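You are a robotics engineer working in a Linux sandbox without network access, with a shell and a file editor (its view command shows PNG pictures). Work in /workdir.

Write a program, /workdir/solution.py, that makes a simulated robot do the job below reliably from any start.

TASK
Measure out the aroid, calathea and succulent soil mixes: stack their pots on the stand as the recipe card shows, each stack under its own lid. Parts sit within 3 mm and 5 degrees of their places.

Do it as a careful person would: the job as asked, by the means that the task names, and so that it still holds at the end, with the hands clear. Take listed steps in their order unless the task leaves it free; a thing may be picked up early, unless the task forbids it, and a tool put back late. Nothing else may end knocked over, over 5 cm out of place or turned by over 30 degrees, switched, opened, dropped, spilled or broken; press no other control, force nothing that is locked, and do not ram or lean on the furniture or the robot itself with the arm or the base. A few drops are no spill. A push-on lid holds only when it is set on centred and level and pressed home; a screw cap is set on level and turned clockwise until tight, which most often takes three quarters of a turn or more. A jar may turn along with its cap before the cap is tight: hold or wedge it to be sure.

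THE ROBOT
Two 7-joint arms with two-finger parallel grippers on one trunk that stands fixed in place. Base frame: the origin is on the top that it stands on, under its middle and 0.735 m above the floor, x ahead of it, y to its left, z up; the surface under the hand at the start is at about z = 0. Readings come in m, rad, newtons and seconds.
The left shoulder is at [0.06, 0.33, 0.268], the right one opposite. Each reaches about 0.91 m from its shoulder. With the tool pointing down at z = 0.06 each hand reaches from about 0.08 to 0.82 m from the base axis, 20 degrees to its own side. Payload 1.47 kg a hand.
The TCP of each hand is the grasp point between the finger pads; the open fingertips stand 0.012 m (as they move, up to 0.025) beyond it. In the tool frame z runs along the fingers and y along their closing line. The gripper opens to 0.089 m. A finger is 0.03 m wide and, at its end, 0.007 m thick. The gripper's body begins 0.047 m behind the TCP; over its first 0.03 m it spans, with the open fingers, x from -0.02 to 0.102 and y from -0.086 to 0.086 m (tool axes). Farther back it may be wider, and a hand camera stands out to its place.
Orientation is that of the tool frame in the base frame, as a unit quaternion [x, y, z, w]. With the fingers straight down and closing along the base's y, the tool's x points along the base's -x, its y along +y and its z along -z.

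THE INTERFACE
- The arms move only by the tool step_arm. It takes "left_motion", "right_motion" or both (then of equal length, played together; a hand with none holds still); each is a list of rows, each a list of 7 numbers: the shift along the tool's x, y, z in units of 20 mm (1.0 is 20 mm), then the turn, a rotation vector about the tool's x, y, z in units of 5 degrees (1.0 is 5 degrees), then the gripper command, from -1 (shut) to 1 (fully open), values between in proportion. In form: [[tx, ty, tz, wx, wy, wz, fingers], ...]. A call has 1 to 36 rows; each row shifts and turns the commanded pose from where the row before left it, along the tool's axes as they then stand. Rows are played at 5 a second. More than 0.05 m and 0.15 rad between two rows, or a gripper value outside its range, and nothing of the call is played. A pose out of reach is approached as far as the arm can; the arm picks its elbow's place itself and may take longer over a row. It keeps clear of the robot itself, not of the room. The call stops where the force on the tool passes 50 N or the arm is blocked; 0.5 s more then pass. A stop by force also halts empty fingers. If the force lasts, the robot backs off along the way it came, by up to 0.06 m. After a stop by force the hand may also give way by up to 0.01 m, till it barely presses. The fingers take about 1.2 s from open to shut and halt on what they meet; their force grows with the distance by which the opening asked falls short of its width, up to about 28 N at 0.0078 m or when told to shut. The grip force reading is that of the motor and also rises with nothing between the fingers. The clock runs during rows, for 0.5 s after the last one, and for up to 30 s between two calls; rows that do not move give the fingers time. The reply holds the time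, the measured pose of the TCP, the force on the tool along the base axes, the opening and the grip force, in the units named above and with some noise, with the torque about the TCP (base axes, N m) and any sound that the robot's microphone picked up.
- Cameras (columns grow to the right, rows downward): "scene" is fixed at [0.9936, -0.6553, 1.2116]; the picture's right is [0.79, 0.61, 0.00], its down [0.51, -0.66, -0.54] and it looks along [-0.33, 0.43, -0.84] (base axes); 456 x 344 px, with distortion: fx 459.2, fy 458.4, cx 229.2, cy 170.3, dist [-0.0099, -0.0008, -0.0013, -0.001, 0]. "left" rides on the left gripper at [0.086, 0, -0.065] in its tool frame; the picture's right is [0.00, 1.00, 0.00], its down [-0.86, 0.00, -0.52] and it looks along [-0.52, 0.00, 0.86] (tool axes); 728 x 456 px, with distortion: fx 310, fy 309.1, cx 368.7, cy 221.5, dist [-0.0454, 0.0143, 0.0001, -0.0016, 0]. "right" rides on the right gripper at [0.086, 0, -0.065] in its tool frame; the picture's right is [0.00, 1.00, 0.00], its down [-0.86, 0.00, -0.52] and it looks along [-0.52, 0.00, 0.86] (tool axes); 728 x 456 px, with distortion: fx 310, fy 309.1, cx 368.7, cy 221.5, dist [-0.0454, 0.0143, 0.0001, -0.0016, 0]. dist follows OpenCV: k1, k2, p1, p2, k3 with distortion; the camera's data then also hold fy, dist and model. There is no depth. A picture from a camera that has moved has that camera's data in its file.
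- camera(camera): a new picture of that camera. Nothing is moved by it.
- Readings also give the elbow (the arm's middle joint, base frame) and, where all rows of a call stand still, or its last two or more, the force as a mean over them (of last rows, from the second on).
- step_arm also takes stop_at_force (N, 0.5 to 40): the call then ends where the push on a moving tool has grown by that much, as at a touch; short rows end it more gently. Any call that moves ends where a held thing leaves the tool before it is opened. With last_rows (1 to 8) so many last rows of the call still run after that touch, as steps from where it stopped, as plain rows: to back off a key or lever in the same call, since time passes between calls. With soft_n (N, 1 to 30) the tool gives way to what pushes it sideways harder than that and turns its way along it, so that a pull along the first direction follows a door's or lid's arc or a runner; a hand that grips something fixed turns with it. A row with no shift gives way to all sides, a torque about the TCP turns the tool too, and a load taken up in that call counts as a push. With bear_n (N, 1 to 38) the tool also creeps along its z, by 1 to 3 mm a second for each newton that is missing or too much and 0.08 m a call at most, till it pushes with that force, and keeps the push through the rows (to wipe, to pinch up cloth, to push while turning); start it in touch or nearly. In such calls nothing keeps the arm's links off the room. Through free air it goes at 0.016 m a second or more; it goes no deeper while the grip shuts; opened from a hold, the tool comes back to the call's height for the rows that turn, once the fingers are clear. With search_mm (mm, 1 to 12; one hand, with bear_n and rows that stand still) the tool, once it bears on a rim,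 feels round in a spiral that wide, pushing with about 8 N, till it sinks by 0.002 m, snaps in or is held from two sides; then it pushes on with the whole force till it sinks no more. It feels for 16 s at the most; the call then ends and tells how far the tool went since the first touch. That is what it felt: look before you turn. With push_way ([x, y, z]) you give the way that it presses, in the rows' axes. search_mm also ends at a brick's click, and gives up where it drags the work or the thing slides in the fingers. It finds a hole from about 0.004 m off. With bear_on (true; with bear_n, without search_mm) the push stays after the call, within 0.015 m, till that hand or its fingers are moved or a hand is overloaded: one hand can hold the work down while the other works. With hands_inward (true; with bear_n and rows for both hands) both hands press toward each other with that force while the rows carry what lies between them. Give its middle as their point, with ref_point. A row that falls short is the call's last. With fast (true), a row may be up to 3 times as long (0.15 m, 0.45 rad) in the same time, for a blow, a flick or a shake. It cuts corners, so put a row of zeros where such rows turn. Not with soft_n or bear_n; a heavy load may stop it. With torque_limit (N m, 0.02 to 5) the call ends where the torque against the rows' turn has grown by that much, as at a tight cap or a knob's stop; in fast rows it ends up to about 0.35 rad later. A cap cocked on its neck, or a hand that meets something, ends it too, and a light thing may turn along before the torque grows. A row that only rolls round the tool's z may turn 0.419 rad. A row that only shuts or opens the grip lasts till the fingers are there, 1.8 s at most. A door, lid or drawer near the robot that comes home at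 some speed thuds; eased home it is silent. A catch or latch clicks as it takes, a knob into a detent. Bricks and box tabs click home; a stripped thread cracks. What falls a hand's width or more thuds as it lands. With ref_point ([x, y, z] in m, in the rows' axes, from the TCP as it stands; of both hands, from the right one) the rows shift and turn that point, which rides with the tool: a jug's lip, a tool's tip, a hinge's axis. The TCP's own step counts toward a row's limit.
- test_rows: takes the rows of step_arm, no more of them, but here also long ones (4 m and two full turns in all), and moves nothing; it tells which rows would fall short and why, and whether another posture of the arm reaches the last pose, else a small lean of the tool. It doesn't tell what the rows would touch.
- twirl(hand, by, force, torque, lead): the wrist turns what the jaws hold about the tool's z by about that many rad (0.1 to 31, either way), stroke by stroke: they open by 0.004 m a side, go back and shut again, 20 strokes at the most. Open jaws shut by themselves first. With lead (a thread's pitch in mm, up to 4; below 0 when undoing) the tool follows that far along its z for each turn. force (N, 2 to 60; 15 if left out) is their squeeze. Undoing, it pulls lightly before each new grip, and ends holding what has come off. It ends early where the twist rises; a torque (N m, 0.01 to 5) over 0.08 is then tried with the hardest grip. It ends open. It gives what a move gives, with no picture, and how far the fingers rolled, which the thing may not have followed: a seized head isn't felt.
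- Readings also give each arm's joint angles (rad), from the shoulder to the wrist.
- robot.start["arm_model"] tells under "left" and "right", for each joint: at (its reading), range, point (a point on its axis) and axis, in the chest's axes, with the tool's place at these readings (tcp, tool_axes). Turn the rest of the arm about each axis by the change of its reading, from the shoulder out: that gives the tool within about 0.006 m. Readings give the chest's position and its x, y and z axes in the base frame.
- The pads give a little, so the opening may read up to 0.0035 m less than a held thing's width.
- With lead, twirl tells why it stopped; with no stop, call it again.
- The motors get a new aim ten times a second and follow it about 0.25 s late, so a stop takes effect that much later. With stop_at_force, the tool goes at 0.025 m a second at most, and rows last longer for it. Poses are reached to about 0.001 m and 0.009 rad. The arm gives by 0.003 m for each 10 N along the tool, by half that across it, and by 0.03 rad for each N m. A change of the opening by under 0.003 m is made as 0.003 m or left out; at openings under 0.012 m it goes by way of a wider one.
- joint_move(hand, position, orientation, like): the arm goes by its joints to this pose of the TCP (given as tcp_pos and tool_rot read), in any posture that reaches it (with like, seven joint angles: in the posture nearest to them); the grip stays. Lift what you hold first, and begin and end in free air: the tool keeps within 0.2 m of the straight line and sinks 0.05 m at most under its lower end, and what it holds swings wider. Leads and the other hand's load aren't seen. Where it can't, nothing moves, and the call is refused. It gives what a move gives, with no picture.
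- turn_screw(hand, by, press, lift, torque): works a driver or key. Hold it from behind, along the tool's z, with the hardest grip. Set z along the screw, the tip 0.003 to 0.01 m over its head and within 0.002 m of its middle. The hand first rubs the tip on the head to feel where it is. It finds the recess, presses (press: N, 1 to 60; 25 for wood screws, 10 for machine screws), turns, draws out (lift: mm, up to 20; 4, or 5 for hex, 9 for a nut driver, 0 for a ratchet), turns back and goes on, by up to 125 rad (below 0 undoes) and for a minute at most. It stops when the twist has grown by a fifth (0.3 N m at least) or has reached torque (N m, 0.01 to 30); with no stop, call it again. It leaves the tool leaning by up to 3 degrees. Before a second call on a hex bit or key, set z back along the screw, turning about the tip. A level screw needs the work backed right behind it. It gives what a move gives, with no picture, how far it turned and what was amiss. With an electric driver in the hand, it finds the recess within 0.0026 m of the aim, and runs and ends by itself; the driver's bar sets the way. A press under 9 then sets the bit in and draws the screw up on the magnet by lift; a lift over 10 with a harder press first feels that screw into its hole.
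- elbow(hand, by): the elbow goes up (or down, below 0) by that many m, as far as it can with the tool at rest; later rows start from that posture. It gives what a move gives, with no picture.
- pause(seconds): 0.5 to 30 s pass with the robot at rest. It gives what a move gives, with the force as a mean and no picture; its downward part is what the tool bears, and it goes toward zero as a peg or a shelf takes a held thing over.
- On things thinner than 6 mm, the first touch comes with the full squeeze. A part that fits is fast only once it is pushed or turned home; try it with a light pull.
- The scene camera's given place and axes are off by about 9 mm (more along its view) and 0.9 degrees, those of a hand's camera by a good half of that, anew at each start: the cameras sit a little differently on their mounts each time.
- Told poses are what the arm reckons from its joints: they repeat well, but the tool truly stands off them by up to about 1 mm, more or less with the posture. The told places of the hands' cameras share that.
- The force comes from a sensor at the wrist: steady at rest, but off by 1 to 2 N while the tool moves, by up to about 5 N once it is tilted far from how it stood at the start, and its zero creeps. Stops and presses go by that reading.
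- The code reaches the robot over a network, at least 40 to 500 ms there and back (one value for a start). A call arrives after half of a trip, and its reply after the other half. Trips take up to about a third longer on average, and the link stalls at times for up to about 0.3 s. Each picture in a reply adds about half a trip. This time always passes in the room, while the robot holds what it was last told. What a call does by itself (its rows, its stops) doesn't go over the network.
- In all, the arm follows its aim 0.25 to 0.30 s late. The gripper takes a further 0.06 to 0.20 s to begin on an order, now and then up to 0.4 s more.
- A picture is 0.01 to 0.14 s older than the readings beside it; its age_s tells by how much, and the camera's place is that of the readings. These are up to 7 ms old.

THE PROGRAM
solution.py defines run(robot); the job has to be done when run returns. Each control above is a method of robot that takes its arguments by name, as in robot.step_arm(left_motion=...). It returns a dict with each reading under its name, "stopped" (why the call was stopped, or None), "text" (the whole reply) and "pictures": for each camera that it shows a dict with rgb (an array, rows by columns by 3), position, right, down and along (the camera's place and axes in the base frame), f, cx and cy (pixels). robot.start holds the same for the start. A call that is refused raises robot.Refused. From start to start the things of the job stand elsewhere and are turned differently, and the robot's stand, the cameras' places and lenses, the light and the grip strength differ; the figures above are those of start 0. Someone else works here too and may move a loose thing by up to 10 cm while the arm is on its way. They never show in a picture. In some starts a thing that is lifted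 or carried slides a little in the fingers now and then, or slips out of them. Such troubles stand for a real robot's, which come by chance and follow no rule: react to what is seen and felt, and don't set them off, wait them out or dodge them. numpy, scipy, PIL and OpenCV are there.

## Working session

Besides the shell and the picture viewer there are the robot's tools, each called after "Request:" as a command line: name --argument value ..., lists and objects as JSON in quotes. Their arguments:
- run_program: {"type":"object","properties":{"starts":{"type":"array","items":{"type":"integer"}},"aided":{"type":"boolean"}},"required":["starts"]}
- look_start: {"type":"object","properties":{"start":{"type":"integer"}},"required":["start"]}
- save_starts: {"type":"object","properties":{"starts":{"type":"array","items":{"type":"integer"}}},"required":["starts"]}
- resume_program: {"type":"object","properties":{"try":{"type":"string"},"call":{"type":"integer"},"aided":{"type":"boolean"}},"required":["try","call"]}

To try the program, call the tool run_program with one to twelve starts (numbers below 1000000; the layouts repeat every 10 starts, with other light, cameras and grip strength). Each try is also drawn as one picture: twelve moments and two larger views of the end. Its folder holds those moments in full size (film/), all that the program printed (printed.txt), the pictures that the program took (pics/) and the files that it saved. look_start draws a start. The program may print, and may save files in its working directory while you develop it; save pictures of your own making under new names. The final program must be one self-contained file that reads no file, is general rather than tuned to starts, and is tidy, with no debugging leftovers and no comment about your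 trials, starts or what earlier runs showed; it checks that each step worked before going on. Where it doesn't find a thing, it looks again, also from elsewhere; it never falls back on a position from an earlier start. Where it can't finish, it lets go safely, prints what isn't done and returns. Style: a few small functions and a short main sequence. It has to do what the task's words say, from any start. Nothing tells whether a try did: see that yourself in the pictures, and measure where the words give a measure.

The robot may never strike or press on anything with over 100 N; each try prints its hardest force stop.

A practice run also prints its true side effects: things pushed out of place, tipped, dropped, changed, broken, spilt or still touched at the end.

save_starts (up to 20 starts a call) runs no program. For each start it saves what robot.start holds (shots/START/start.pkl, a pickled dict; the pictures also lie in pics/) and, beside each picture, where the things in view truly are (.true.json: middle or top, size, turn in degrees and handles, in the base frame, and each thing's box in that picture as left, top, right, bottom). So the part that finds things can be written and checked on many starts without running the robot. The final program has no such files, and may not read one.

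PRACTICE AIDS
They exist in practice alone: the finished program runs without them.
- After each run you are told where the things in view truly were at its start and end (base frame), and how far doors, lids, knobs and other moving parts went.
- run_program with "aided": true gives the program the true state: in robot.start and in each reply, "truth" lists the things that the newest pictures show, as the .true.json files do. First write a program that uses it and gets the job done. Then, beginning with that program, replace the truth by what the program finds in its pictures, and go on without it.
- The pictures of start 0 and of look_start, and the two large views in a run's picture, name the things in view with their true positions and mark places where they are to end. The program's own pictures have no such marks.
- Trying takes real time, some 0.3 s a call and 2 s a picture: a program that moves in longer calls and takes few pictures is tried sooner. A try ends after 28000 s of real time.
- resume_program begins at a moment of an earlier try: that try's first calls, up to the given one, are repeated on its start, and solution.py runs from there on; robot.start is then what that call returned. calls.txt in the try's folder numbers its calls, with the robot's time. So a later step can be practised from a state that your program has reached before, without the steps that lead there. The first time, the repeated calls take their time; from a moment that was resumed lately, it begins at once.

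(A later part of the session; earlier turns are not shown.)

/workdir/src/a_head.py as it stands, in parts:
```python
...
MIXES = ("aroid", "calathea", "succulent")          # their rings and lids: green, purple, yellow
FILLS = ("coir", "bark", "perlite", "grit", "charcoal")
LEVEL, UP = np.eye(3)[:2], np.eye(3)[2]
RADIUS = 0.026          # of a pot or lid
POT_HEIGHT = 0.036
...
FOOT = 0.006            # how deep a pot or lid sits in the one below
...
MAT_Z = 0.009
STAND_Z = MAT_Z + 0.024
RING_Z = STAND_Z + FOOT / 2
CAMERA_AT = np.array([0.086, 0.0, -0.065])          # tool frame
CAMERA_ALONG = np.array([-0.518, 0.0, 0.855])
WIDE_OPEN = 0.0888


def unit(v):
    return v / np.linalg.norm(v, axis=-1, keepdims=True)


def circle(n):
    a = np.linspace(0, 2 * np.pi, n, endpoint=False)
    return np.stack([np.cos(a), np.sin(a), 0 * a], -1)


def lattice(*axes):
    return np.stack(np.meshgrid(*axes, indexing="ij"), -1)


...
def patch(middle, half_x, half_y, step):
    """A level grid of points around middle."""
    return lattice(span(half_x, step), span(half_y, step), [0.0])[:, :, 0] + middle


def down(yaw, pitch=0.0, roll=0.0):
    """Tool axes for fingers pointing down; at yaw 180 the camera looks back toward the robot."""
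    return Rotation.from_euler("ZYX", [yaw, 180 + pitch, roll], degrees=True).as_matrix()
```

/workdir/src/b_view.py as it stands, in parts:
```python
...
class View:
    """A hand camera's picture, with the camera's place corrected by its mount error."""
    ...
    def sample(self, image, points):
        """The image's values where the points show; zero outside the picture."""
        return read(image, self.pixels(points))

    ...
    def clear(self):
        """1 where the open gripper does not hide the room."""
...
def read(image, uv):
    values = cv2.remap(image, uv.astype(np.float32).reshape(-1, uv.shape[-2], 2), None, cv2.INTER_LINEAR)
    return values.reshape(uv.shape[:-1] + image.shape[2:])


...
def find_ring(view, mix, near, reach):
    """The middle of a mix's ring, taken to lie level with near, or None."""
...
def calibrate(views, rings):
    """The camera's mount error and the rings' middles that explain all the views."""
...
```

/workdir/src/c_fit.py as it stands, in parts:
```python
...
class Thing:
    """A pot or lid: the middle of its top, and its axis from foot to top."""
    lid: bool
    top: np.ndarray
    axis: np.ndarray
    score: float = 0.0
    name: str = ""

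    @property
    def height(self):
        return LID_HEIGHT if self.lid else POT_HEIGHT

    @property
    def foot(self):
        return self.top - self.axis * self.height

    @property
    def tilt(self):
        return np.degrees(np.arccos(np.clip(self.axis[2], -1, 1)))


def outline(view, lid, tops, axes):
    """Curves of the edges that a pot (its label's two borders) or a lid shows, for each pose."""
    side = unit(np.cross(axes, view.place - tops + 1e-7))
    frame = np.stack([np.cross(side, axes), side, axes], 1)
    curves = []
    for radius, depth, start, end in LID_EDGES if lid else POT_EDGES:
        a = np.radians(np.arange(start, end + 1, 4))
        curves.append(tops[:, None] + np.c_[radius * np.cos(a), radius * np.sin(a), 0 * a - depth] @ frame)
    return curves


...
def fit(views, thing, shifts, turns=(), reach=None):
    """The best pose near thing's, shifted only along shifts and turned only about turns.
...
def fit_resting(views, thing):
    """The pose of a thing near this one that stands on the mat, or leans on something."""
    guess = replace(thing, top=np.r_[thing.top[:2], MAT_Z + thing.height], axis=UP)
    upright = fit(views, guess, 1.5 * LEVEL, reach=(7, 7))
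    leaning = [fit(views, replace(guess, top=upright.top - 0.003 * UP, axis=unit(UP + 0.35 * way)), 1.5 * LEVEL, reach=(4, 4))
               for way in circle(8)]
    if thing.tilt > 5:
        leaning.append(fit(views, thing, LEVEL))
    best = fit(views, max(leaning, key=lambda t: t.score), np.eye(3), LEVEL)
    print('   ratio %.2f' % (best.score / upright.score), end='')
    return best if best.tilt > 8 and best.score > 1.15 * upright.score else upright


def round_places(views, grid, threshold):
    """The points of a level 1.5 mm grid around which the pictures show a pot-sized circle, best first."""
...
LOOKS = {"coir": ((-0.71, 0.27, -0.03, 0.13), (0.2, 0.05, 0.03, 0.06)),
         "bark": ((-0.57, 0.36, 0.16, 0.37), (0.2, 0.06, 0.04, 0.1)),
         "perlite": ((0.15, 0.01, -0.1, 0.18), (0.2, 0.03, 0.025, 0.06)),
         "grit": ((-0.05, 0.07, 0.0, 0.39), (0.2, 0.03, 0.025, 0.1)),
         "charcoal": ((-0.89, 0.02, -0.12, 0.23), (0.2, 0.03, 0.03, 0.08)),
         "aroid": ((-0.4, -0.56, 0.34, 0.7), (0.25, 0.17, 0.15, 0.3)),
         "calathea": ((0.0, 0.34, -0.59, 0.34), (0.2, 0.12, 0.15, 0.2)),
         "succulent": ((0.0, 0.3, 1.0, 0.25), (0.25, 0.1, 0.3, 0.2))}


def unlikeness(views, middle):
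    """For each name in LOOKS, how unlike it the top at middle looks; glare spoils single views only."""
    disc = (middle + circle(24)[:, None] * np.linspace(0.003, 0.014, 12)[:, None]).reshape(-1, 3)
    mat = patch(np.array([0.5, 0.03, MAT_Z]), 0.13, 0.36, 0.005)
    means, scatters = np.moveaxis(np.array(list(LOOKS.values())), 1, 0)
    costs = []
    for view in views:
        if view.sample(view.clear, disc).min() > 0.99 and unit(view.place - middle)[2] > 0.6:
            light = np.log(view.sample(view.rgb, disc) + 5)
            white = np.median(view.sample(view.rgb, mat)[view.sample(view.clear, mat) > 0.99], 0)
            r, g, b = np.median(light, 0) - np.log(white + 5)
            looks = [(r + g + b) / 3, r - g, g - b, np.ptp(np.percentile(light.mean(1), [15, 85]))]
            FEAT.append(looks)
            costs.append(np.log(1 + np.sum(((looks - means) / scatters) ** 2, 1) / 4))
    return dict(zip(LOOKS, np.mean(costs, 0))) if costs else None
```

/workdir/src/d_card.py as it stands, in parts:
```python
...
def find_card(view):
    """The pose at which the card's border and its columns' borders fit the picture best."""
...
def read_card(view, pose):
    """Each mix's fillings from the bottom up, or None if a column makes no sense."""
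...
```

```bash
cd /workdir; python3 - <<'E'
s=open('src/c_fit.py').read()
s=s.replace("    print('   ratio %.2f' % (best.score / upright.score), end='')\n","")
s=s.replace("best.score > 1.15 * upright.score","best.score > 1.25 * upright.score")
s=s.replace('''"succulent": ((0.0, 0.3, 1.0, 0.25), (0.25, 0.1, 0.3, 0.2))''','''"succulent": ((-0.05, 0.22, 1.05, 0.17), (0.25, 0.08, 0.2, 0.15))''')
a=s.index('def unlikeness')
s=s[:a]+'''def unlikeness(views, middle):
    """For each name in LOOKS, how unlike it the top at middle looks in the views with least glare."""
    disc = (middle + circle(24)[:, None] * np.linspace(0.003, 0.014, 12)[:, None]).reshape(-1, 3)
    mat = patch(np.array([0.5, 0.03, MAT_Z]), 0.13, 0.36, 0.005)
    looks = []
    for view in views:
        if view.sample(view.clear, disc).min() > 0.99 and unit(view.place - middle)[2] > 0.6:
            light = np.log(view.sample(view.rgb, disc) + 5)
            ground = np.median(view.sample(view.rgb, mat)[view.sample(view.clear, mat) > 0.99], 0)
            r, g, b = np.median(light, 0) - np.log(ground + 5)
            looks.append([(r + g + b) / 3, r - g, g - b, np.ptp(np.percentile(light.mean(1), [15, 85]))])
    darker = np.array(sorted(looks)[:(len(looks) + 1) // 2] or [[9] * 4])
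    return {name: np.log(1 + (((darker - mean) / scatter) ** 2).sum(1) / 4).mean() for name, (mean, scatter) in LOOKS.items()}

'''
s=s.replace('''    @property
    def tilt(self):''','''    @property
    def middle(self):
        return self.top - self.axis * self.height / 2

    @property
    def tilt(self):''')
s=s.replace('''def outline(view''','''def moved(thing, turn, shift):
    return replace(thing, top=turn @ thing.top + shift, axis=turn @ thing.axis)


def outline(view''')
open('src/c_fit.py','w').write(s)
s=open('src/a_head.py').read()
a=s.index('def down(')
s=s[:a]+'''def apart(a, b):
    """The level distance between points."""
    return np.linalg.norm(a[..., :2] - b[..., :2], axis=-1)


class Setback(Exception):
    """A step did not work out."""

'''
s=s.replace("CAMERA_AT = np.array([0.086, 0.0, -0.065])          # tool frame\nCAMERA_ALONG = np.array([-0.518, 0.0, 0.855])\n","")
open('src/a_head.py','w').write(s)
E
cat > src/e_arm.py <<'E'

# ---------------------------------------------------------------- the arms
# A pose is (x, y, z, yaw, pitch) in m and degrees, fingers down. At yaw 180 the camera is
# on the far side of the hand and looks back toward the robot; positive pitch raises it.

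def tool_axes(poses):
    return Rotation.from_euler("ZY", poses[..., 3:] + [0, 180], degrees=True).as_matrix()


def lifted(pose, by):
    return pose + [0, 0, by, 0, 0]


def at_least(pose, height):
    return lifted(pose, max(height - pose[2], 0))


def line(start, goal, stride=0.04):
    """Poses from start (left out) to goal, no more than one row apart."""
    rows = max(np.linalg.norm(goal[:3] - start[:3]) / stride, np.linalg.norm(goal[3:] - start[3:]) / 7.5, 1)
    return np.linspace(start, goal, int(np.ceil(rows)) + 1)[1:]


class Arm:
    def __init__(self, robot, hand):
        self.robot, self.hand, self.side = robot, hand, 1 if hand == "left" else -1
        self.width = WIDE_OPEN          # the opening asked for
        self.mount = np.zeros(6)        # the camera's mount error
        self.rings = None               # the stand's rings as this arm sees them
        self.held = None                # in the tool frame
        self.note(robot.start)

    def note(self, reply):
        self.tcp, self.turn, self.joints, self.opening = (
            np.array(reply[f"{self.hand}_{key}"]) for key in ("tcp_pos", "tool_rot", "joint angles", "opening"))
        self.tool = Rotation.from_quat(self.turn).as_matrix()
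        yaw = self.side * np.degrees(np.arctan2(-self.tool[0, 1], self.tool[1, 1]))
        self.pose = np.r_[self.tcp, self.side * ((yaw + 30) % 360 - 30), np.degrees(np.arcsin(self.tool[2, 0]))]

    def mirrored(self, x, y, z, yaw=180, pitch=0):
        """A pose given for the left arm, for this arm."""
        return np.array([x, self.side * y, z, self.side * yaw, pitch])

    def play(self, poses, **options):
        """Runs through the poses; tells why it stopped early, if it did."""
        turns = Rotation.from_matrix([self.tool, *tool_axes(poses)])
        shifts = turns[:-1].inv().apply(np.diff([self.tcp, *poses[:, :3]], axis=0))
        rows = np.c_[shifts / 0.02, (turns[:-1].inv() * turns[1:]).as_rotvec(degrees=True) / 5,
                     np.full(len(poses), 2 * self.width / WIDE_OPEN - 1)]
        for first in range(0, len(rows), 36):
            reply = self.robot.step_arm(**{f"{self.hand}_motion": rows[first:first + 36].tolist()}, **options)
            self.note(reply)
            if reply["stopped"]:
                return reply["stopped"]
        return None

    def move(self, *goals, stride=0.04):
        """Goes through free air, resting a moment at each goal."""
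        legs = [np.r_[line(start, goal, stride), [goal]] for start, goal in zip((self.pose, *goals), goals)]
        stopped = self.play(np.concatenate(legs))
        if stopped or np.linalg.norm(self.tcp - goals[-1][:3]) > 0.015:
            raise Setback(stopped or "a place was out of reach")

    def settle(self, goal, within=0.0004):
        for _ in range(4):
            self.move(goal)
            if apart(self.tcp, goal) < within:
                break

    def feel(self, goal, stride, force):
        """Goes toward goal until it touches something; tells whether it did."""
        return self.play(line(self.pose, goal, stride), stop_at_force=force) is not None

    def fingers(self, width):
        self.width = width
        self.play(np.tile(self.pose, (6, 1)))

    def turn_shoulder(self):
        """Turns the shoulder inward, with the hand at rest: turned outward, its housing reaches the card."""
        like = self.joints + (0.6 - self.joints[0]) * np.array([1, 0, -1, 0, 0, 0, 0])
        self.note(self.robot.joint_move(hand=self.hand, position=self.tcp.tolist(), orientation=self.turn.tolist(),
                                        like=like.tolist()))

    def look(self):
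        picture = self.robot.camera(camera=self.hand)["pictures"][self.hand]
        return View(picture, self.tcp, self.tool, self.opening, self.mount)

    def in_room(self, thing):
        return moved(thing, self.tool, self.tcp)

    def in_hand(self, thing):
        return moved(thing, self.tool.T, -self.tool.T @ self.tcp)

    def pose_for(self, foot):
        """The pose that stands the held thing upright with its foot there."""
        pose = self.mirrored(0, 0, 0, 180, np.degrees(np.arcsin(self.held.axis[0])))
        return np.r_[foot - tool_axes(pose) @ self.held.foot, pose[3:]]

    def outline(self):
        """Points on the gripper and on what it holds, in the tool frame."""
        half = (RADIUS if self.held else self.width / 2)
        boxes = [((-0.015, 0.015), (half, half + 0.009), (0.024, -0.01)),          # finger
                 ((-0.016, 0.016), (half, half + 0.018), (-0.018, -0.035)),
                 ((-0.02, 0.02), (half, half + 0.044), (-0.04, -0.08)),            # linkage
                 ((-0.032, 0.032), (0, 0.054), (-0.047, -0.16)),                   # body
                 ((0.04, 0.104), (0, 0.02), (-0.045, -0.11)),                      # camera
                 ((-0.059, -0.03), (0, 0.024), (-0.078, -0.15))]
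        points = np.concatenate([lattice(*(np.linspace(*ends, 3) for ends in box)).reshape(-1, 3) for box in boxes])
        points = np.r_[points, points * [1, -1, 1]]
        return np.r_[points, self.held.foot + RADIUS * circle(12)] if self.held else points

E
cat > src/f_table.py <<'E'

# ---------------------------------------------------------------- the table

class Table:
    """What is known to stand on the table."""

    def __init__(self):
        self.card = np.array([0.32, 0.0, 0.0])
        self.rings = np.zeros((0, 3))
        self.stacks = [[] for _ in MIXES]
        self.loose = []

    def gaps(self, points, but=None):
        """How far each point is from the nearest thing."""
        x, y, yaw = self.card
        ahead, across = np.moveaxis((points[..., :2] - [x, y]) @ [[np.cos(yaw), -np.sin(yaw)], [np.sin(yaw), np.cos(yaw)]], -1, 0)
        z = points[..., 2]
        gaps = [np.max([ahead * np.cos(CARD_LEAN) + z * np.sin(CARD_LEAN), abs(across) - CARD_HALF_WIDTH,
                        z - CARD_LENGTH * np.cos(CARD_LEAN)], 0), z - MAT_Z + 0.02]
        for ring in self.rings:
            gaps.append(np.maximum((abs(points[..., :2] - ring[:2] - [0.009, 0]) - [0.056, 0.064]).max(-1), z - STAND_Z - FOOT))
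        for thing in self.loose + sum(self.stacks, []):
            if thing is not but:
                lean = np.sin(np.radians(thing.tilt))
                gaps.append(np.maximum(apart(points, thing.middle) - RADIUS - lean * thing.height / 2,
                                       z - thing.top[2] - lean * RADIUS))
        return np.min(gaps, 0)

    def room(self, arm, poses, but=None):
        """For each pose, how far the gripper and its load stay from everything."""
        return self.gaps(poses[:, None, :3] + arm.outline() @ tool_axes(poses).transpose(0, 2, 1), but).min(1)

    def seat(self, arm, mix):
        """Where the foot of the next part of a stack belongs, as this arm sees it."""
        stack = self.stacks[mix]
        off_ring = stack[-1].top - self.rings[mix] if stack else np.zeros(3)
        return np.r_[(arm.rings[mix] + off_ring / 2)[:2], STAND_Z + len(stack) * (POT_HEIGHT - FOOT)]


def travel(arm, table, goal, stride=0.04):
    """Goes up, across and down to goal, by the lowest way that is clear."""
    front = np.r_[max(FRONT_X + 0.02, arm.tcp[0]), arm.pose[1:]]
    for height in np.arange(0.07, 0.32, 0.01):
        for way in ([arm.pose, goal], [arm.pose, front, goal]):
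            way = [at_least(pose, height) for pose in way]
            if min(table.room(arm, line(a, b, 0.015)).min() for a, b in zip(way, way[1:])) > 0.014:
                return arm.move(*way, goal, stride=stride)
    return arm.move(at_least(arm.pose, 0.32), at_least(goal, 0.32), goal, stride=stride)


def park(arm, table):
    if arm.joints[0] < 0.3:
        travel(arm, table, arm.mirrored(0.42, 0.33, 0.3))
        arm.turn_shoulder()
    travel(arm, table, arm.mirrored(0.42, 0.48, 0.3))


def look_from(arm, table, pose):
    travel(arm, table, pose)
    return arm.look()


def look_over(arm, table, point, yaw=180):
    """A picture of a point from nearly straight above, from as near as there is room."""
    pose = np.r_[point + 0.09 * UP, arm.side * yaw, 0]
    pose[:3] -= 0.05 * tool_axes(pose)[:, 0]
    poses = np.array([lifted(pose, by) for by in np.arange(0, 0.2, 0.01)])
    return look_from(arm, table, poses[np.argmax(table.room(arm, poses) > 0.016)])


SURVEY = [(0.47, 0.08, 0.27, 90), (0.48, 0.32, 0.27, 90), (0.5, 0.42, 0.27, 180), (0.45, 0.42, 0.27, 260),
          (0.47, 0.16, 0.27, 260), (0.5, 0.12, 0.27, 180), (0.37, 0.3, 0.27, 180)]


def overview(arm, table, attempt):
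    """Pictures of the arm's side of the table, from other places at each attempt."""
    aside = 0.03 * circle(5)[2 * attempt % 5] * (attempt > 0)
    return [look_from(arm, table, arm.mirrored(x + aside[0], y + aside[1], z, yaw, 15)) for x, y, z, yaw in SURVEY]


def find_stand(arm, table):
    """Finds the rings, and from them the error of the arm's camera; returns its overview pictures."""
    for attempt in range(3):
        first = look_from(arm, table, np.array([0.39 + 0.03 * attempt, 0.04, 0.27, arm.side * 180, 25]))
        rings = [find_ring(first, mix, np.array([0.42, 0.04, RING_Z]), 0.25) for mix in range(3)]
        if any(ring is None for ring in rings):
            continue
        close = [look_over(arm, table, ring + 0.01 * UP) for ring in rings]
        turned = [look_over(arm, table, rings[1] + rise * UP, yaw) for rise, yaw in ((0.02, 260), (0.12, 225), (0.02, 90))]
        wide = overview(arm, table, attempt)
        found = calibrate([first] + close + turned + wide, np.array(rings))
        if found:
            arm.mount, arm.rings = found
            table.rings = arm.rings
            return wide
    raise Setback("the stand was not found")


def find_recipe(arm, table):
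    """Reads the card until two readings agree."""
    readings = []
    for y in (0.06, -0.02, 0.12, 0.02, -0.06):
        view = look_from(arm, table, np.array([0.48, y, 0.33, arm.side * 180, -32]))
        pose = find_card(view)
        recipe = read_card(view, pose)
        if recipe and recipe in readings:
            table.card = pose
            return recipe
        readings.append(recipe)
    raise Setback("the card could not be read")


def find_things(table, views, wanted):
    """The loose things in the pictures, named after the wanted parts that they look like."""
    things = []
    for place in round_places(views, patch(np.array([0.45, 0.0, 0.036]), 0.21, 0.6, 0.0015), 0.11):
        unlike = unlikeness(views, place)
        if table.gaps(place, but=None) is not None and min(unlike.values()) < 2 and apart(table.rings, place).min() > 0.04:
            thing = fit_resting(views, Thing(min(unlike, key=unlike.get) in MIXES, place, UP))
            if thing.score > 0.28:
                things.append(thing)
    things = [a for a in things if not any(apart(a.middle, b.middle) < 0.04 and b.score > a.score for b in things)]
    costs = np.array([[unlike[name] for name in wanted]
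                      for unlike in (unlikeness(views, t.top - (not t.lid) * 0.009 * t.axis) for t in things)])
    costs = np.minimum(costs.reshape(len(things), len(wanted)), 1.8)
    for row, column in zip(*linear_sum_assignment(costs)):
        if costs[row, column] < 1.8 and things[row].lid == (wanted[column] in MIXES):
            things[row].name = wanted[column]
    return things

E
cat > src/g_job.py <<'E'

# ---------------------------------------------------------------- picking and placing

def grasp_pose(thing, yaw):
    x, y, z = thing.middle + thing.axis * 0.004
    return np.array([x, y, max(z - 0.004 + GRASP_HEIGHT - thing.height / 2, MAT_Z + 0.028), yaw, 0])


def best_grasp(arm, table, thing):
    """The grasp with most room; a leaning thing is taken across its lean."""
    outward = np.degrees(np.arctan2(arm.side * thing.top[1] - 0.33, thing.top[0] - 0.06))
    yaws = np.arange(60, 301, 15)
    if thing.tilt > 5:
        yaws = (arm.side * np.degrees(np.arctan2(thing.axis[1], thing.axis[0])) % 180) + np.array([0, 180])
    poses = np.array([grasp_pose(thing, arm.side * yaw) for yaw in yaws])
    merit = np.minimum(table.room(arm, poses, thing), 0.02) - 2e-5 * abs(yaws - 180) - (abs(yaws - 180 - outward) > 115)
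    return poses[merit.argmax()]


def refit(views, thing):
    """The thing's pose from close pictures; it has to be where it was."""
    found = fit_resting(views, thing) if thing.foot[2] < STAND_Z - 0.01 else fit(views, thing, np.eye(3), LEVEL)
    if found.score < 0.22 or apart(found.top, thing.top) > 0.012:
        raise Setback(f"the {thing.name} was no longer in its place")
    return found


def see_held(arm, near):
    """The held thing's pose in the tool frame, as the camera sees it now."""
    view, thing = arm.look(), arm.in_room(near)
    ray, across = unit(thing.top - view.place), arm.tool[:, 1]
    shifts = [3 * ray, np.cross(ray, across), 0.5 * across]
    return arm.in_hand(fit([view], thing, shifts, [1.5 * across], reach=(4, 12, 1, 7)))


def pick(arm, table, thing):
    arm.width = GRASP_OPENING
    pose = best_grasp(arm, table, thing)
    above = look_over(arm, table, thing.top, arm.side * pose[3])
    found = refit([above], thing)
    over = at_least(grasp_pose(found, pose[3]), found.top[2] + 0.035 + RADIUS * np.sin(np.radians(found.tilt)))
    beside = look_from(arm, table, over)
    found = refit([above, beside], found)
    if found.tilt == 0:
        found = fit([above], found, LEVEL)
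    if fit([beside], found, LEVEL).score < 0.6 * found.score:
        raise Setback(f"the {thing.name} was no longer in its place")
    pose = grasp_pose(found, pose[3])
    arm.settle(np.r_[pose[:2], over[2:]], 0.001)
    if arm.feel(pose, 0.005, 5):
        raise Setback(f"a finger met something beside the {thing.name}")
    arm.fingers(0)
    table.loose.remove(thing)
    if not abs(arm.opening - 2 * RADIUS) < 0.004:
        raise Setback(f"the {thing.name} was not gripped")
    arm.held = arm.in_hand(found)
    arm.held = replace(arm.held, top=arm.held.top * [1, 0, 1], axis=unit(arm.held.axis * [1, 0, 1]))
    arm.seen = see_held(arm, arm.held)
    if arm.seen.score < 0.3 or np.linalg.norm(arm.seen.top - arm.held.top) > 0.005:
        raise Setback(f"the {thing.name} was gripped badly")


def check_held(arm):
    """Follows a slide of the held thing in the fingers; returns how far its foot slid."""
    seen = see_held(arm, arm.seen)
    if seen.score < 0.3:
        raise Setback(f"the {arm.held.name} was not in the fingers as it should be")
    slid = seen.foot - arm.seen.foot
    ray = unit(seen.top - CAMERA_AT)
    if np.linalg.norm(slid - ray * (ray @ slid)) < 0.0006 and np.linalg.norm(slid) < 0.002:
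        return 0.0
    arm.held = replace(arm.held, top=arm.held.top + (seen.top - arm.seen.top) * [1, 0, 1],
                       axis=unit(arm.held.axis + seen.axis - arm.seen.axis))
    arm.seen = seen
    return np.linalg.norm(slid)


def let_go(arm):
    """Opens the fingers and rises clear of what they held."""
    arm.held = None
    arm.fingers(RELEASE_OPENING)
    arm.move(lifted(arm.pose, 0.05))


def set_down(arm, table):
    """Stands the held thing upright on a free spot of the mat."""
    spots = patch(np.r_[FRONT_X + 0.04, table.rings[1, 1] + arm.side * 0.15, MAT_Z], 0.04, 0.18, 0.02).reshape(-1, 3)
    room = table.room(arm, np.array([arm.pose_for(spot) for spot in spots]))
    spot = spots[np.argmax(np.minimum(room, 0.02) - 0.01 * apart(spots, arm.tcp))]
    travel(arm, table, arm.pose_for(spot + 0.015 * UP), CARRY_STRIDE)
    arm.feel(arm.pose_for(spot - 0.012 * UP), 0.002, 3)
    thing = arm.in_room(arm.held)
    let_go(arm)
    table.loose.append(replace(thing, top=np.r_[thing.top[:2], MAT_Z + thing.height], axis=UP))


def insert(arm, seat):
    """Lowers the held thing into its seat, trying places around it where it lands on the rim."""
    for offset in np.r_[[[0, 0, 0]], 0.0012 * circle(6), 0.0024 * circle(10)]:
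        arm.settle(arm.pose_for(seat + offset + (FOOT + 0.003) * UP))
        touched = arm.feel(arm.pose_for(seat + offset - 0.004 * UP), 0.001, 3)
        if arm.in_room(arm.held).foot[2] < seat[2] + 0.003:
            return touched
        arm.move(lifted(arm.pose, 0.005))
        check_held(arm)
    return False


def place(arm, table, mix):
    seat = table.seat(arm, mix)
    over = arm.pose_for(seat + (FOOT + 0.016) * UP)
    front = np.r_[FRONT_X, over[1], CARRY_Z, over[3:]]
    travel(arm, table, front if over[2] > CARRY_Z + 0.02 else over, CARRY_STRIDE)
    if over[2] > CARRY_Z + 0.02:
        arm.move(at_least(front, over[2]), over, stride=CARRY_STRIDE)
    check_held(arm)
    if not insert(arm, seat):
        raise Setback(f"the {arm.held.name} did not go into its seat")
    thing = arm.in_room(arm.held)
    let_go(arm)
    return thing


def check_stack(arm, table, mix, thing):
    """Looks whether thing sits on its stack; if it sits there askew, it counts as loose."""
    seat = table.seat(arm, mix)
    expected = replace(thing, top=seat + thing.height * UP, axis=UP)
    views = [look_over(arm, table, expected.top)]
    views.append(look_from(arm, table, np.r_[expected.top + 0.055 * UP, arm.side * 180, 0]))
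    seated = fit(views[:1], expected, LEVEL, reach=(3, 3))
    free = fit(views, fit(views, expected, 1.5 * np.eye(3), reach=(8, 8, 6)), np.eye(3), LEVEL)
    seated.score = fit(views, seated, np.eye(3)).score
    if seated.score > max(0.22, 0.8 * free.score) and apart(seated.top, seat) < 0.003:
        table.stacks[mix].append(replace(seated, top=seated.top - arm.rings[mix] + table.rings[mix]))
    elif free.score > 0.25:
        table.loose.append(free)
    else:
        raise Setback(f"the {thing.name} was not on its stack")


# ---------------------------------------------------------------- the job

def missing(table, recipe):
    """The parts still to place as (mix, name): the pots level by level, then the lids."""
    parts = [(name in MIXES, level * (name in FILLS), mix, name) for mix in range(3)
             for level, name in enumerate(recipe[mix] + [MIXES[mix]]) if level >= len(table.stacks[mix])]
    return [part[2:] for part in sorted(parts)]


def survey(arms, table, recipe, attempt):
    views = []
    for arm, other in (arms, arms[::-1]):
        park(other, table)
        arm.width = WIDE_OPEN
        views += overview(arm, table, attempt)
    table.loose = find_things(table, views, [name for _, name in missing(table, recipe)])


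def add_part(arms, table, mix, name):
    """Fetches the nearest part of that name and puts it on the mix's stack."""
    things = [thing for thing in table.loose if thing.name == name]
    if not things:
        raise Setback(f"no {name} was found")
    thing = min(things, key=lambda t: apart(t.top, table.rings[1]))
    arm, other = arms if thing.top[1] > 0 else arms[::-1]
    if other.side * other.tcp[1] < 0.45 or other.tcp[2] < 0.28:
        park(other, table)
    pick(arm, table, thing)
    if abs(arm.held.axis[0]) > 0.08:
        set_down(arm, table)
    else:
        check_stack(arm, table, mix, place(arm, table, mix))


def back_off(arm, table):
    """After a setback: sets down what is still held, and opens the hand in free air."""
    arm.play(np.tile(arm.pose, (3, 1)))
    if arm.held and abs(arm.opening - 2 * RADIUS) < 0.004 and arm.tcp[2] > 0.05:
        set_down(arm, table)
    else:
        let_go(arm)


def run(robot):
    arms, table = [Arm(robot, "left"), Arm(robot, "right")], Table()
    views = []
    for arm in arms:
        arm.move(arm.mirrored(0.42, 0.33, 0.3))
        park(arm, table)
    for arm in arms:
        views += find_stand(arm, table)
        if arm is arms[0]:
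            recipe = find_recipe(arm, table)
            park(arm, table)
    table.loose = find_things(table, views, [name for _, name in missing(table, recipe)])
    setbacks = 0
    while missing(table, recipe) and setbacks < 5:
        try:
            add_part(arms, table, *missing(table, recipe)[0])
        except Setback as setback:
            setbacks += 1
            print(f"Looking again: {setback}.")
            for arm in arms:
                if arm.tcp[2] < 0.28:
                    back_off(arm, table)
            survey(arms, table, recipe, setbacks)
    for arm in arms:
        park(arm, table)
    print("left:", missing(table, recipe))
E
python3 - <<'E'
s=open('/workdir/src/a_head.py').read()
s=s.replace('''WIDE_OPEN = 0.0888
''','''CAMERA_AT = np.array([0.086, 0.0, -0.065])          # tool frame
WIDE_OPEN, GRASP_OPENING, RELEASE_OPENING = 0.0888, 0.072, 0.068
GRASP_HEIGHT = 0.031    # of the TCP over a held thing's foot
FRONT_X = 0.5           # in front of the stand
CARRY_Z, CARRY_STRIDE = 0.095, 0.03
''')
open('/workdir/src/a_head.py','w').write(s)
s=open('/workdir/src/f_table.py').read()
s=s.replace('''    things = []
    for place in round''','''    things, table.loose = [], []
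    for place in round''').replace("table.gaps(place, but=None) is not None and min(unlike.values()) < 2 and","table.gaps(place) > -0.02 and min(unlike.values()) < 2 and")
open('/workdir/src/f_table.py','w').write(s)
E
cat > src/z_dev.py <<'E'


# ================= development only
import pickle as _pk, time as _tm, traceback as _tb
np.set_printoptions(precision=1, suppress=True, linewidth=200)
_LOG, _SH, _ST = open("log.txt", "w"), [], {"t": 0, "calls": 0, "j1": {}}
def _log(*a): print("%4d %5.0f" % (_ST["calls"], _ST["t"]), *a, file=_LOG, flush=True)
def _d(t): return "%s top%s tilt%.0f s%.2f" % (t.name, t.top * 1000, t.tilt, t.score)
def _h(t): return "foot%s pitch%.1f s%.2f" % (t.foot * 1000, np.degrees(np.arcsin(t.axis[0])), t.score)
_note = Arm.note
def note(self, reply):
    _note(self, reply); _ST["t"] = reply.get("time_s", 0); self.reply = reply
    _ST["j1"][self.hand] = min(_ST["j1"].get(self.hand, 9), self.joints[0])
    if "text" in reply and _ST["t"]: _ST["calls"] += 1
    if reply.get("stopped") and "push" not in reply["stopped"]: _log("STOP", self.hand, reply["stopped"], self.tcp * 1000, self.opening)
Arm.note = note
def look(self):
    o = self.robot.camera(camera=self.hand); p = o["pictures"][self.hand]; _ST["calls"] += 1
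    import sys
    f, tags = sys._getframe(1), []
    while f and len(tags) < 6: tags.append(f.f_code.co_name); f = f.f_back
    _SH.append(dict({k: v for k, v in p.items() if k != "rgb"}, jpg=cv2.imencode(".png", p["rgb"], [cv2.IMWRITE_PNG_COMPRESSION, 1])[1], hand=self.hand, tag=[t for t in tags if t not in ("w", "<listcomp>")],
                    truth=o.get("truth"), tcp=self.tcp, rot=self.tool, opening=self.opening, mount=self.mount, call=_ST["calls"], j=self.joints,
                    held=self.held and self.in_room(self.held).__dict__))
    if self.held and o.get("truth"):
        m = self.in_room(self.held).middle; t = min(o["truth"], key=lambda t: np.linalg.norm(t["centre"] - m))
        _log("      truth-held", self.tool.T @ (t["centre"] - m) * 1000, "tilt", t["tilt"])
    return View(p, self.tcp, self.tool, self.opening, self.mount)
Arm.look = look
_feel = Arm.feel
def feel(self, goal, stride, force):
    r = _feel(self, goal, stride, force)
    if r or self.held: _log("   feel", r, "tcp-goal", (self.tcp - goal[:3]) * 1000, "F", np.array(self.reply[self.hand + "_force"]), "foot z %.1f" % (self.in_room(self.held).foot[2] * 1000) if self.held else "")
    return r
Arm.feel = feel
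def _wrap(name, before=None, after=None):
    f = globals()[name]
    def w(*a, **k):
        if before: _log(name, before(*a))
        try: r = f(*a, **k)
        except Setback as e:
            _log("SETBACK in", name, e, "pic", len(_SH)); raise
        if after: _log("  ", name, "->", after(r, *a))
        return r
    globals()[name] = w
_wrap("find_stand", None, lambda r, arm, t: (arm.hand, arm.mount * 1000, arm.rings.ravel() * 1000))
_wrap("find_recipe", None, lambda r, arm, t: (r, t.card * 1000))
_wrap("find_things", None, lambda r, *a: "pic %d\n" % len(_SH) + "\n".join("        " + _d(t) for t in r))
_wrap("pick", lambda arm, t, th: "%s %s pic %d" % (arm.hand, _d(th), len(_SH)), lambda r, arm, *a: "yaw %.0f op %.1f j1 %.2f held %s" % (arm.pose[3], arm.opening * 1000, arm.joints[0], _h(arm.held)))
_wrap("refit", None, lambda r, *a: _d(r))
_wrap("see_held", None, lambda r, *a: _h(r))
_wrap("set_down", lambda arm, t: arm.hand)
_wrap("place", lambda arm, t, mix: "mix %d seat %s" % (mix, t.seat(arm, mix) * 1000))
_wrap("check_stack", None, lambda r, arm, t, mix, th: "n=%d " % len(t.stacks[mix]) + (t.stacks[mix] and "%s off %s" % (_d(t.stacks[mix][-1]), (t.stacks[mix][-1].top - t.rings[mix])[:2] * 1000) or ""))
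_run = run
def run(robot):
    try: _run(robot)
    except Exception:
        _log(_tb.format_exc()); print(_tb.format_exc()[-600:])
    _log("END j1", _ST["j1"], "cpu %.0f" % _tm.process_time()); _pk.dump(_SH, open("shots.pkl", "wb"))
E
cat > dev/build.sh <<'E'
#!/bin/bash
cd /workdir
if [ "$1" = final ]; then cat src/[a-y]_*.py > solution.py; else cat src/[a-z]_*.py > solution.py; fi
python3 -m py_compile solution.py && wc -l solution.py
E
chmod +x dev/build.sh; dev/build.sh; df -h /workdir | tail -1; du -sh runs
```

```text
892 solution.py
/dev/vda        252G  2.5G   79G   4% /
1.1G	runs
```

Request:
run_program --starts '[21,22]' --aided true

```text
start 21: the program ran to its end; ended at 78 s after 37 calls; force stops 0; side effects: none; picture: runs/008_start21/film.png
truly, at the start (base frame, m): coco coir pot middle [0.527, -0.18, 0.027], turned -11.0 degrees; orchid bark pot middle [0.377, 0.321, 0.027], turned 36.0 degrees; perlite pot middle [0.508, 0.438, 0.027], turned -36.0 degrees; orchid bark pot middle [0.623, -0.275, 0.027], turned 24.0 degrees; charcoal pot middle [0.527, 0.086, 0.027], turned -12.0 degrees; aroid lid middle [0.36, 0.414, 0.019], turned -129.0 degrees; coco coir pot middle [0.537, -0.282, 0.027], turned 9.0 degrees; coco coir pot middle [0.62, 0.213, 0.027], turned 167.0 degrees; orchid bark pot middle [0.596, -0.384, 0.027], turned 91.0 degrees; coco coir pot middle [0.495, 0.319, 0.027], turned 90.0 degrees; perlite pot middle [0.56, -0.107, 0.027], turned 89.0 degrees; calathea lid middle [0.634, -0.052, 0.019], turned -18.0 degrees; grit pot middle [0.633, 0.395, 0.027], turned 35.0 degrees; coco coir pot middle [0.633, 0.086, 0.027], turned -2.0 degrees; grit pot middle [0.382, -0.238, 0.027], turned -14.0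 degrees; perlite pot middle [0.384, -0.381, 0.027], turned -139.0 degrees
truly, at the end (base frame, m): coco coir pot middle [0.527, -0.18, 0.027], turned -11.0 degrees; orchid bark pot middle [0.377, 0.321, 0.027], turned 36.0 degrees; perlite pot middle [0.508, 0.438, 0.027], turned -36.0 degrees; orchid bark pot middle [0.623, -0.275, 0.027], turned 24.0 degrees; charcoal pot middle [0.527, 0.086, 0.027], turned -12.0 degrees; aroid lid middle [0.36, 0.414, 0.019], turned -129.0 degrees; coco coir pot middle [0.537, -0.282, 0.027], turned 9.0 degrees; coco coir pot middle [0.62, 0.213, 0.027], turned 167.0 degrees; orchid bark pot middle [0.596, -0.384, 0.027], turned 91.0 degrees; coco coir pot middle [0.495, 0.319, 0.027], turned 90.0 degrees; perlite pot middle [0.56, -0.107, 0.027], turned 89.0 degrees; calathea lid middle [0.634, -0.052, 0.019], turned -18.0 degrees; grit pot middle [0.633, 0.395, 0.027], turned 35.0 degrees; coco coir pot middle [0.633, 0.086, 0.027], turned -2.0 degrees; grit pot middle [0.382, -0.238, 0.027], turned -14.0 degrees; perlite pot middle [0.384, -0.381, 0.027], turned -139.0 degrees
.1814
charcoal [np.float64(0.0), np.float64(0.969807391983342)] 0.20470000000000002
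charcoal [np.float64(0.21134825611660593), np.float64(0.4747527329515877)] 0.2207
aroid [np.float64(0.15720978656949505), np.float64(0.45080687142113485)] 0.24400000000000002
coir [np.float64(0.19625195210827695), np.float64(0.9338885996876627)] 0.0475
coir [np.float64(0.10463300364393545), np.float64(0.5923997917751171)] 0.0635
coir [np.float64(0.20458094742321709), np.float64(0.9234773555439875)] 0.0868
coir [np.float64(0.10879750130140552), np.float64(0.5596043727225404)] 0.1028
bark [np.float64(0.16085372201978138), np.float64(0.29359708485163977)] 0.12610000000000002
bark [np.float64(0.16449765747006767), np.float64(0.5955231650182197)] 0.1421
coir [np.float64(0.1618948464341489), np.float64(0.9333680374804789)] 0.16540000000000002
coir [np.float64(0.11452368558042686), np.float64(0.5726184279021344)] 0.1814
perlite [np.float64(0.0), np.float64(0.9968766267568975)] 0.20470000000000002
perlite [np.float64(0.215512753774076), np.float64(0.5340968245705362)] 0.2207
calathea [np.float64(0.12857886517438835), np.float64(0.6132222800624675)] 0.24400000000000002
grit [np.float64(0.021343050494534097), np.float64(0.5986465382613222)] 0.0475
grit [np.float64(0.039042165538781884), np.float64(0.7709526288391463)] 0.0635
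coir [np.float64(0.17230609057782406), np.float64(0.9515877147319105)] 0.0868
coir [np.float64(0.11816762103071317), np.float64(0.5627277459656429)] 0.1028
grit [np.float64(0.022384174908901613), np.float64(0.5351379489849037)] 0.12610000000000002
grit [np.float64(0.02654867256637168), np.float64(0.7579385736595523)] 0.1421
perlite [np.float64(0.0), np.float64(0.610098906819365)] 0.16540000000000002
perlite [np.float64(0.17855283706402916), np.float64(0.4362311296199896)] 0.1814
succulent [np.float64(0.09370119729307652), np.float64(0.6902654867256637)] 0.20470000000000002
able)
  File "solution.py", line 872, in w
    try: r = f(*a, **k)
             ~^^^^^^^^^
  File "solution.py", line 596, in find_recipe
    view = look_from(arm, table, np.array([0.48, y, 0.33, arm.side * 180, -32]))
  File "solution.py", line 552, in look_from
    travel(arm, table, pose)
    ~~~~~~^^^^^^^^^^^^^^^^^^
  File "solution.py", line 540, in travel
    return arm.move(*way, goal, stride=stride)
           ~~~~~~~~^^^^^^^^^^^^^^^^^^^^^^^^^^^
  File "solution.py", line 444, in move
    raise Setback(stopped or "a place was out of reach")
<run_path>.Setback: a place was out of reach

start 22: the program ran to its end; ended at 73 s after 37 calls; force stops 0; side effects: none; picture: runs/008_start22/film.png
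truly, at the start (base frame, m): coco coir pot middle [0.527, -0.181, 0.027], turned 136.0 degrees; orchid bark pot middle [0.466, 0.247, 0.027], turned -91.0 degrees; perlite pot middle [0.437, 0.356, 0.027], turned -129.0 degrees; orchid bark pot middle [0.482, -0.264, 0.027], turned -64.0 degrees; charcoal pot middle [0.635, 0.023, 0.027], turned 142.0 degrees; aroid lid middle [0.594, 0.409, 0.019], turned -2.0 degrees; coco coir pot middle [0.352, -0.367, 0.027], turned -20.0 degrees; coco coir pot middle [0.335, 0.354, 0.027], turned -79.0 degrees; orchid bark pot middle [0.388, -0.28, 0.027], turned -146.0 degrees; coco coir pot middle [0.482, 0.464, 0.025], turned 37.0 degrees; perlite pot middle [0.478, -0.361, 0.027], turned -9.0 degrees; calathea lid middle [0.534, 0.039, 0.019], turned 104.0 degrees; grit pot middle [0.542, 0.328, 0.027], turned 123.0 degrees; coco coir pot middle [0.539, 0.128, 0.027], turned 76.0 degrees; grit pot middle [0.514, -0.077, 0.027], turned -55.0 degrees; perlite pot middle [0.388, -0.19, 0.027], turned -59.0 degrees
truly, at the end (base frame, m): coco coir pot middle [0.527, -0.181, 0.027], turned 136.0 degrees; orchid bark pot middle [0.466, 0.247, 0.027], turned -91.0 degrees; perlite pot middle [0.437, 0.356, 0.027], turned -129.0 degrees; orchid bark pot middle [0.482, -0.264, 0.027], turned -64.0 degrees; charcoal pot middle [0.635, 0.023, 0.027], turned 142.0 degrees; aroid lid middle [0.594, 0.409, 0.019], turned -2.0 degrees; coco coir pot middle [0.352, -0.367, 0.027], turned -20.0 degrees; coco coir pot middle [0.335, 0.354, 0.027], turned -79.0 degrees; orchid bark pot middle [0.388, -0.28, 0.027], turned -146.0 degrees; coco coir pot middle [0.482, 0.464, 0.025], turned 37.0 degrees; perlite pot middle [0.478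, -0.361, 0.027], turned -9.0 degrees; calathea lid middle [0.534, 0.039, 0.019], turned 104.0 degrees; grit pot middle [0.542, 0.328, 0.027], turned 123.0 degrees; coco coir pot middle [0.539, 0.128, 0.027], turned 76.0 degrees; grit pot middle [0.514, -0.077, 0.027], turned -55.0 degrees; perlite pot middle [0.388, -0.19, 0.027], turned -59.0 degrees
509630401)] 0.1814
charcoal [np.float64(0.004685059864653826), np.float64(0.9469026548672567)] 0.20470000000000002
charcoal [np.float64(0.2170744403956273), np.float64(0.44768349817803227)] 0.2207
aroid [np.float64(0.15720978656949505), np.float64(0.521603331598126)] 0.24400000000000002
coir [np.float64(0.18948464341488808), np.float64(0.9593961478396669)] 0.0475
coir [np.float64(0.12597605413846955), np.float64(0.5762623633524206)] 0.0635
coir [np.float64(0.19260801665799063), np.float64(0.969807391983342)] 0.0868
coir [np.float64(0.12961998958875587), np.float64(0.5648099947943779)] 0.1028
bark [np.float64(0.1478396668401874), np.float64(0.293076522644456)] 0.12610000000000002
bark [np.float64(0.17126496616345654), np.float64(0.6106194690265486)] 0.1421
coir [np.float64(0.15148360229047372), np.float64(0.9947943779281624)] 0.16540000000000002
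coir [np.float64(0.12597605413846955), np.float64(0.573138990109318)] 0.1814
perlite [np.float64(0.0), np.float64(1.0)] 0.20470000000000002
perlite [np.float64(0.23112961998958875), np.float64(0.5117126496616345)] 0.2207
calathea [np.float64(0.13274336283185842), np.float64(0.5950026028110359)] 0.24400000000000002
grit [np.float64(0.0026028110359187923), np.float64(0.5377407600208225)] 0.0475
grit [np.float64(0.018219677251431546), np.float64(0.7730348776678813)] 0.0635
coir [np.float64(0.15200416449765747), np.float64(0.9703279541905258)] 0.0868
coir [np.float64(0.13222280062467465), np.float64(0.5471108797501302)] 0.1028
grit [np.float64(0.0015616866215512754), np.float64(0.5111920874544508)] 0.12610000000000002
grit [np.float64(0.014575741801145237), np.float64(0.7683498178032275)] 0.1421
perlite [np.float64(0.0), np.float64(1.0)] 0.16540000000000002
perlite [np.float64(0.22748568453930246), np.float64(0.5190005205622071)] 0.1814
succulent [np.float64(0.09370119729307652), np.float64(0.661634565330557)] 0.20470000000000002
able)
  File "solution.py", line 872, in w
    try: r = f(*a, **k)
             ~^^^^^^^^^
  File "solution.py", line 596, in find_recipe
    view = look_from(arm, table, np.array([0.48, y, 0.33, arm.side * 180, -32]))
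  File "solution.py", line 552, in look_from
    travel(arm, table, pose)
    ~~~~~~^^^^^^^^^^^^^^^^^^
  File "solution.py", line 540, in travel
    return arm.move(*way, goal, stride=stride)
           ~~~~~~~~^^^^^^^^^^^^^^^^^^^^^^^^^^^
  File "solution.py", line 444, in move
    raise Setback(stopped or "a place was out of reach")
<run_path>.Setback: a place was out of reach
```

```bash
cd /workdir; sed -i '/print(max(shares/d' src/d_card.py; sed -i 's/np.array(\[0.48, y, 0.33, arm.side \* 180, -32\])/np.array([0.41, y, 0.325, arm.side * 180, -32])/; s/for y in (0.06, -0.02, 0.12, 0.02, -0.06)/for y in (0.06, 0.0, 0.1, 0.03, -0.03)/' src/f_table.py; dev/build.sh; head -5 runs/008_start21/log.txt; cat runs/008_start21/calls.txt | tr '\n' ';'
```

```text
891 solution.py
  34    71    find_stand -> ('left', array([-1.7,  2.9, -4.2,  4. , -2.4,  2. ]), array([402.2, -77.3,  36. , 402.1,  14.8,  36. , 402.4, 106.8,  37.5]))
  37    78 SETBACK in find_recipe a place was out of reach pic 15
  37    78 Traceback (most recent call last):
  File "solution.py", line 889, in run
    try: _run(robot)
1 5.7 s step_arm;2 7.5 s step_arm;3 8.9 s joint_move;4 11.5 s step_arm;5 17.2 s step_arm;6 19.8 s step_arm;7 23.9 s step_arm;8 24.1 s camera;9 27.1 s step_arm;10 27.2 s camera;11 29.7 s step_arm;12 29.9 s camera;13 32.4 s step_arm;14 32.6 s camera;15 36.6 s step_arm;16 36.8 s camera;17 39.6 s step_arm;18 39.8 s camera;19 45.5 s step_arm;20 45.7 s camera;21 48.3 s step_arm;22 48.5 s camera;23 51.7 s step_arm;24 51.9 s camera;25 56.1 s step_arm;26 56.3 s camera;27 60.4 s step_arm;28 60.5 s camera;29 63.8 s step_arm;30 64.0 s camera;31 68.0 s step_arm;32 68.2 s camera;33 71.2 s step_arm;34 71.4 s camera;35 75.7 s step_arm;36 75.9 s camera;37 78.1 s step_arm;
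```

Request:
run_program --starts '[21,22]' --aided true

```text
start 21: the program ran to its end; ended at 410 s after 209 calls; force stops 0; side effects: none; picture: runs/009_start21/film.png
truly, at the start (base frame, m): coco coir pot middle [0.527, -0.18, 0.027], turned -11.0 degrees; orchid bark pot middle [0.377, 0.321, 0.027], turned 36.0 degrees; perlite pot middle [0.508, 0.438, 0.027], turned -36.0 degrees; orchid bark pot middle [0.623, -0.275, 0.027], turned 24.0 degrees; charcoal pot middle [0.527, 0.086, 0.027], turned -12.0 degrees; aroid lid middle [0.36, 0.414, 0.019], turned -129.0 degrees; coco coir pot middle [0.537, -0.282, 0.027], turned 9.0 degrees; coco coir pot middle [0.62, 0.213, 0.027], turned 167.0 degrees; orchid bark pot middle [0.596, -0.384, 0.027], turned 91.0 degrees; coco coir pot middle [0.495, 0.319, 0.027], turned 90.0 degrees; perlite pot middle [0.56, -0.107, 0.027], turned 89.0 degrees; calathea lid middle [0.634, -0.052, 0.019], turned -18.0 degrees; grit pot middle [0.633, 0.395, 0.027], turned 35.0 degrees; coco coir pot middle [0.633, 0.086, 0.027], turned -2.0 degrees; grit pot middle [0.382, -0.238, 0.027], turned -14.0 degrees; perlite pot middle [0.384, -0.381, 0.027], turned -139.0 degrees
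truly, at the end (base frame, m): coco coir pot middle [0.401, -0.077, 0.051], turned -41.0 degrees; orchid bark pot middle [0.401, -0.077, 0.081], turned 36.0 degrees; perlite pot middle [0.508, 0.438, 0.027], turned -36.0 degrees; orchid bark pot middle [0.623, -0.275, 0.027], turned 24.0 degrees; charcoal pot middle [0.527, 0.086, 0.027], turned -12.0 degrees; aroid lid middle [0.36, 0.414, 0.019], turned -129.0 degrees; coco coir pot middle [0.537, -0.282, 0.027], turned 9.0 degrees; coco coir pot middle [0.401, 0.014, 0.081], turned 168.0 degrees; orchid bark pot middle [0.596, -0.384, 0.027], turned 91.0 degrees; coco coir pot middle [0.472, 0.25, 0.027], turned 88.0 degrees; perlite pot middle [0.56, -0.107, 0.027], turned 89.0 degrees; calathea lid middle [0.634, -0.052, 0.019], turned -18.0 degrees; grit pot middle [0.633, 0.395, 0.027], turned 35.0 degrees; coco coir pot middle [0.401, 0.015, 0.051], turned -6.0 degrees; grit pot middle [0.402, 0.107, 0.051], turned -13.0 degrees; perlite pot middle [0.384, -0.381, 0.027], turned -139.0 degrees
Looking again: the coir was no longer in its place.
or x, y, z, yaw in SURVEY]
            ~~~~~~~~~^^^^^^^^^^^^^^^^^^^^^^^^^^^^^^^^^^^^^^^^^^^^^^^^^^^^^^^^^^^^^^^^^^
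  File "solution.py", line 551, in look_from
    travel(arm, table, pose)
    ~~~~~~^^^^^^^^^^^^^^^^^^
  File "solution.py", line 539, in travel
    return arm.move(*way, goal, stride=stride)
           ~~~~~~~~^^^^^^^^^^^^^^^^^^^^^^^^^^^
  File "solution.py", line 443, in move
    raise Setback(stopped or "a place was out of reach")
<run_path>.Setback: stopped in row 10 (right hand): the arm was blocked (upper arm on something outside); the commanded pose is now the measured one

start 22: the program ran to its end; ended at 864 s after 543 calls; force stops 0; side effects: none; picture: runs/009_start22/film.png
truly, at the start (base frame, m): coco coir pot middle [0.527, -0.181, 0.027], turned 136.0 degrees; orchid bark pot middle [0.466, 0.247, 0.027], turned -91.0 degrees; perlite pot middle [0.437, 0.356, 0.027], turned -129.0 degrees; orchid bark pot middle [0.482, -0.264, 0.027], turned -64.0 degrees; charcoal pot middle [0.635, 0.023, 0.027], turned 142.0 degrees; aroid lid middle [0.594, 0.409, 0.019], turned -2.0 degrees; coco coir pot middle [0.352, -0.367, 0.027], turned -20.0 degrees; coco coir pot middle [0.335, 0.354, 0.027], turned -79.0 degrees; orchid bark pot middle [0.388, -0.28, 0.027], turned -146.0 degrees; coco coir pot middle [0.482, 0.464, 0.025], turned 37.0 degrees; perlite pot middle [0.478, -0.361, 0.027], turned -9.0 degrees; calathea lid middle [0.534, 0.039, 0.019], turned 104.0 degrees; grit pot middle [0.542, 0.328, 0.027], turned 123.0 degrees; coco coir pot middle [0.539, 0.128, 0.027], turned 76.0 degrees; grit pot middle [0.514, -0.077, 0.027], turned -55.0 degrees; perlite pot middle [0.388, -0.19, 0.027], turned -59.0 degrees
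truly, at the end (base frame, m): coco coir pot middle [0.402, 0.014, 0.051], turned 121.0 degrees; orchid bark pot middle [0.401, -0.077, 0.081], turned -91.0 degrees; perlite pot middle [0.402, 0.106, 0.141], turned -129.0 degrees; orchid bark pot middle [0.402, 0.015, 0.111], turned -110.0 degrees; charcoal pot middle [0.401, -0.078, 0.171], turned 142.0 degrees; aroid lid middle [0.401, -0.078, 0.193], turned -7.0 degrees; coco coir pot middle [0.402, 0.106, 0.081], turned -31.0 degrees; coco coir pot middle [0.402, 0.015, 0.081], turned -79.0 degrees; orchid bark pot middle [0.401, -0.078, 0.141], turned -149.0 degrees; coco coir pot middle [0.402, 0.015, 0.141], turned -54.0 degrees; perlite pot middle [0.401, 0.015, 0.171], turned -10.0 degrees; calathea lid middle [0.534, 0.039, 0.019], turned 104.0 degrees; grit pot middle [0.402, 0.106, 0.111], turned 123.0 degrees; coco coir pot middle [0.401, -0.077, 0.051], turned 122.0 degrees; grit pot middle [0.402, 0.107, 0.051], turned -55.0 degrees; perlite pot middle [0.401, -0.077, 0.111], turned 16.0 degrees
Looking again: the coir did not go into its seat.
Looking again: a place was out of reach.
andling of the above exception, another exception occurred:

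Traceback (most recent call last):
  File "solution.py", line 888, in run
    try: _run(robot)
         ~~~~^^^^^^^
  File "solution.py", line 827, in run
    back_off(arm, table)
    ~~~~~~~~^^^^^^^^^^^^
  File "solution.py", line 803, in back_off
    let_go(arm)
    ~~~~~~^^^^^
  File "solution.py", line 704, in let_go
    arm.move(lifted(arm.pose, 0.05))
    ~~~~~~~~^^^^^^^^^^^^^^^^^^^^^^^^
  File "solution.py", line 443, in move
    raise Setback(stopped or "a place was out of reach")
<run_path>.Setback: a place was out of reach
```

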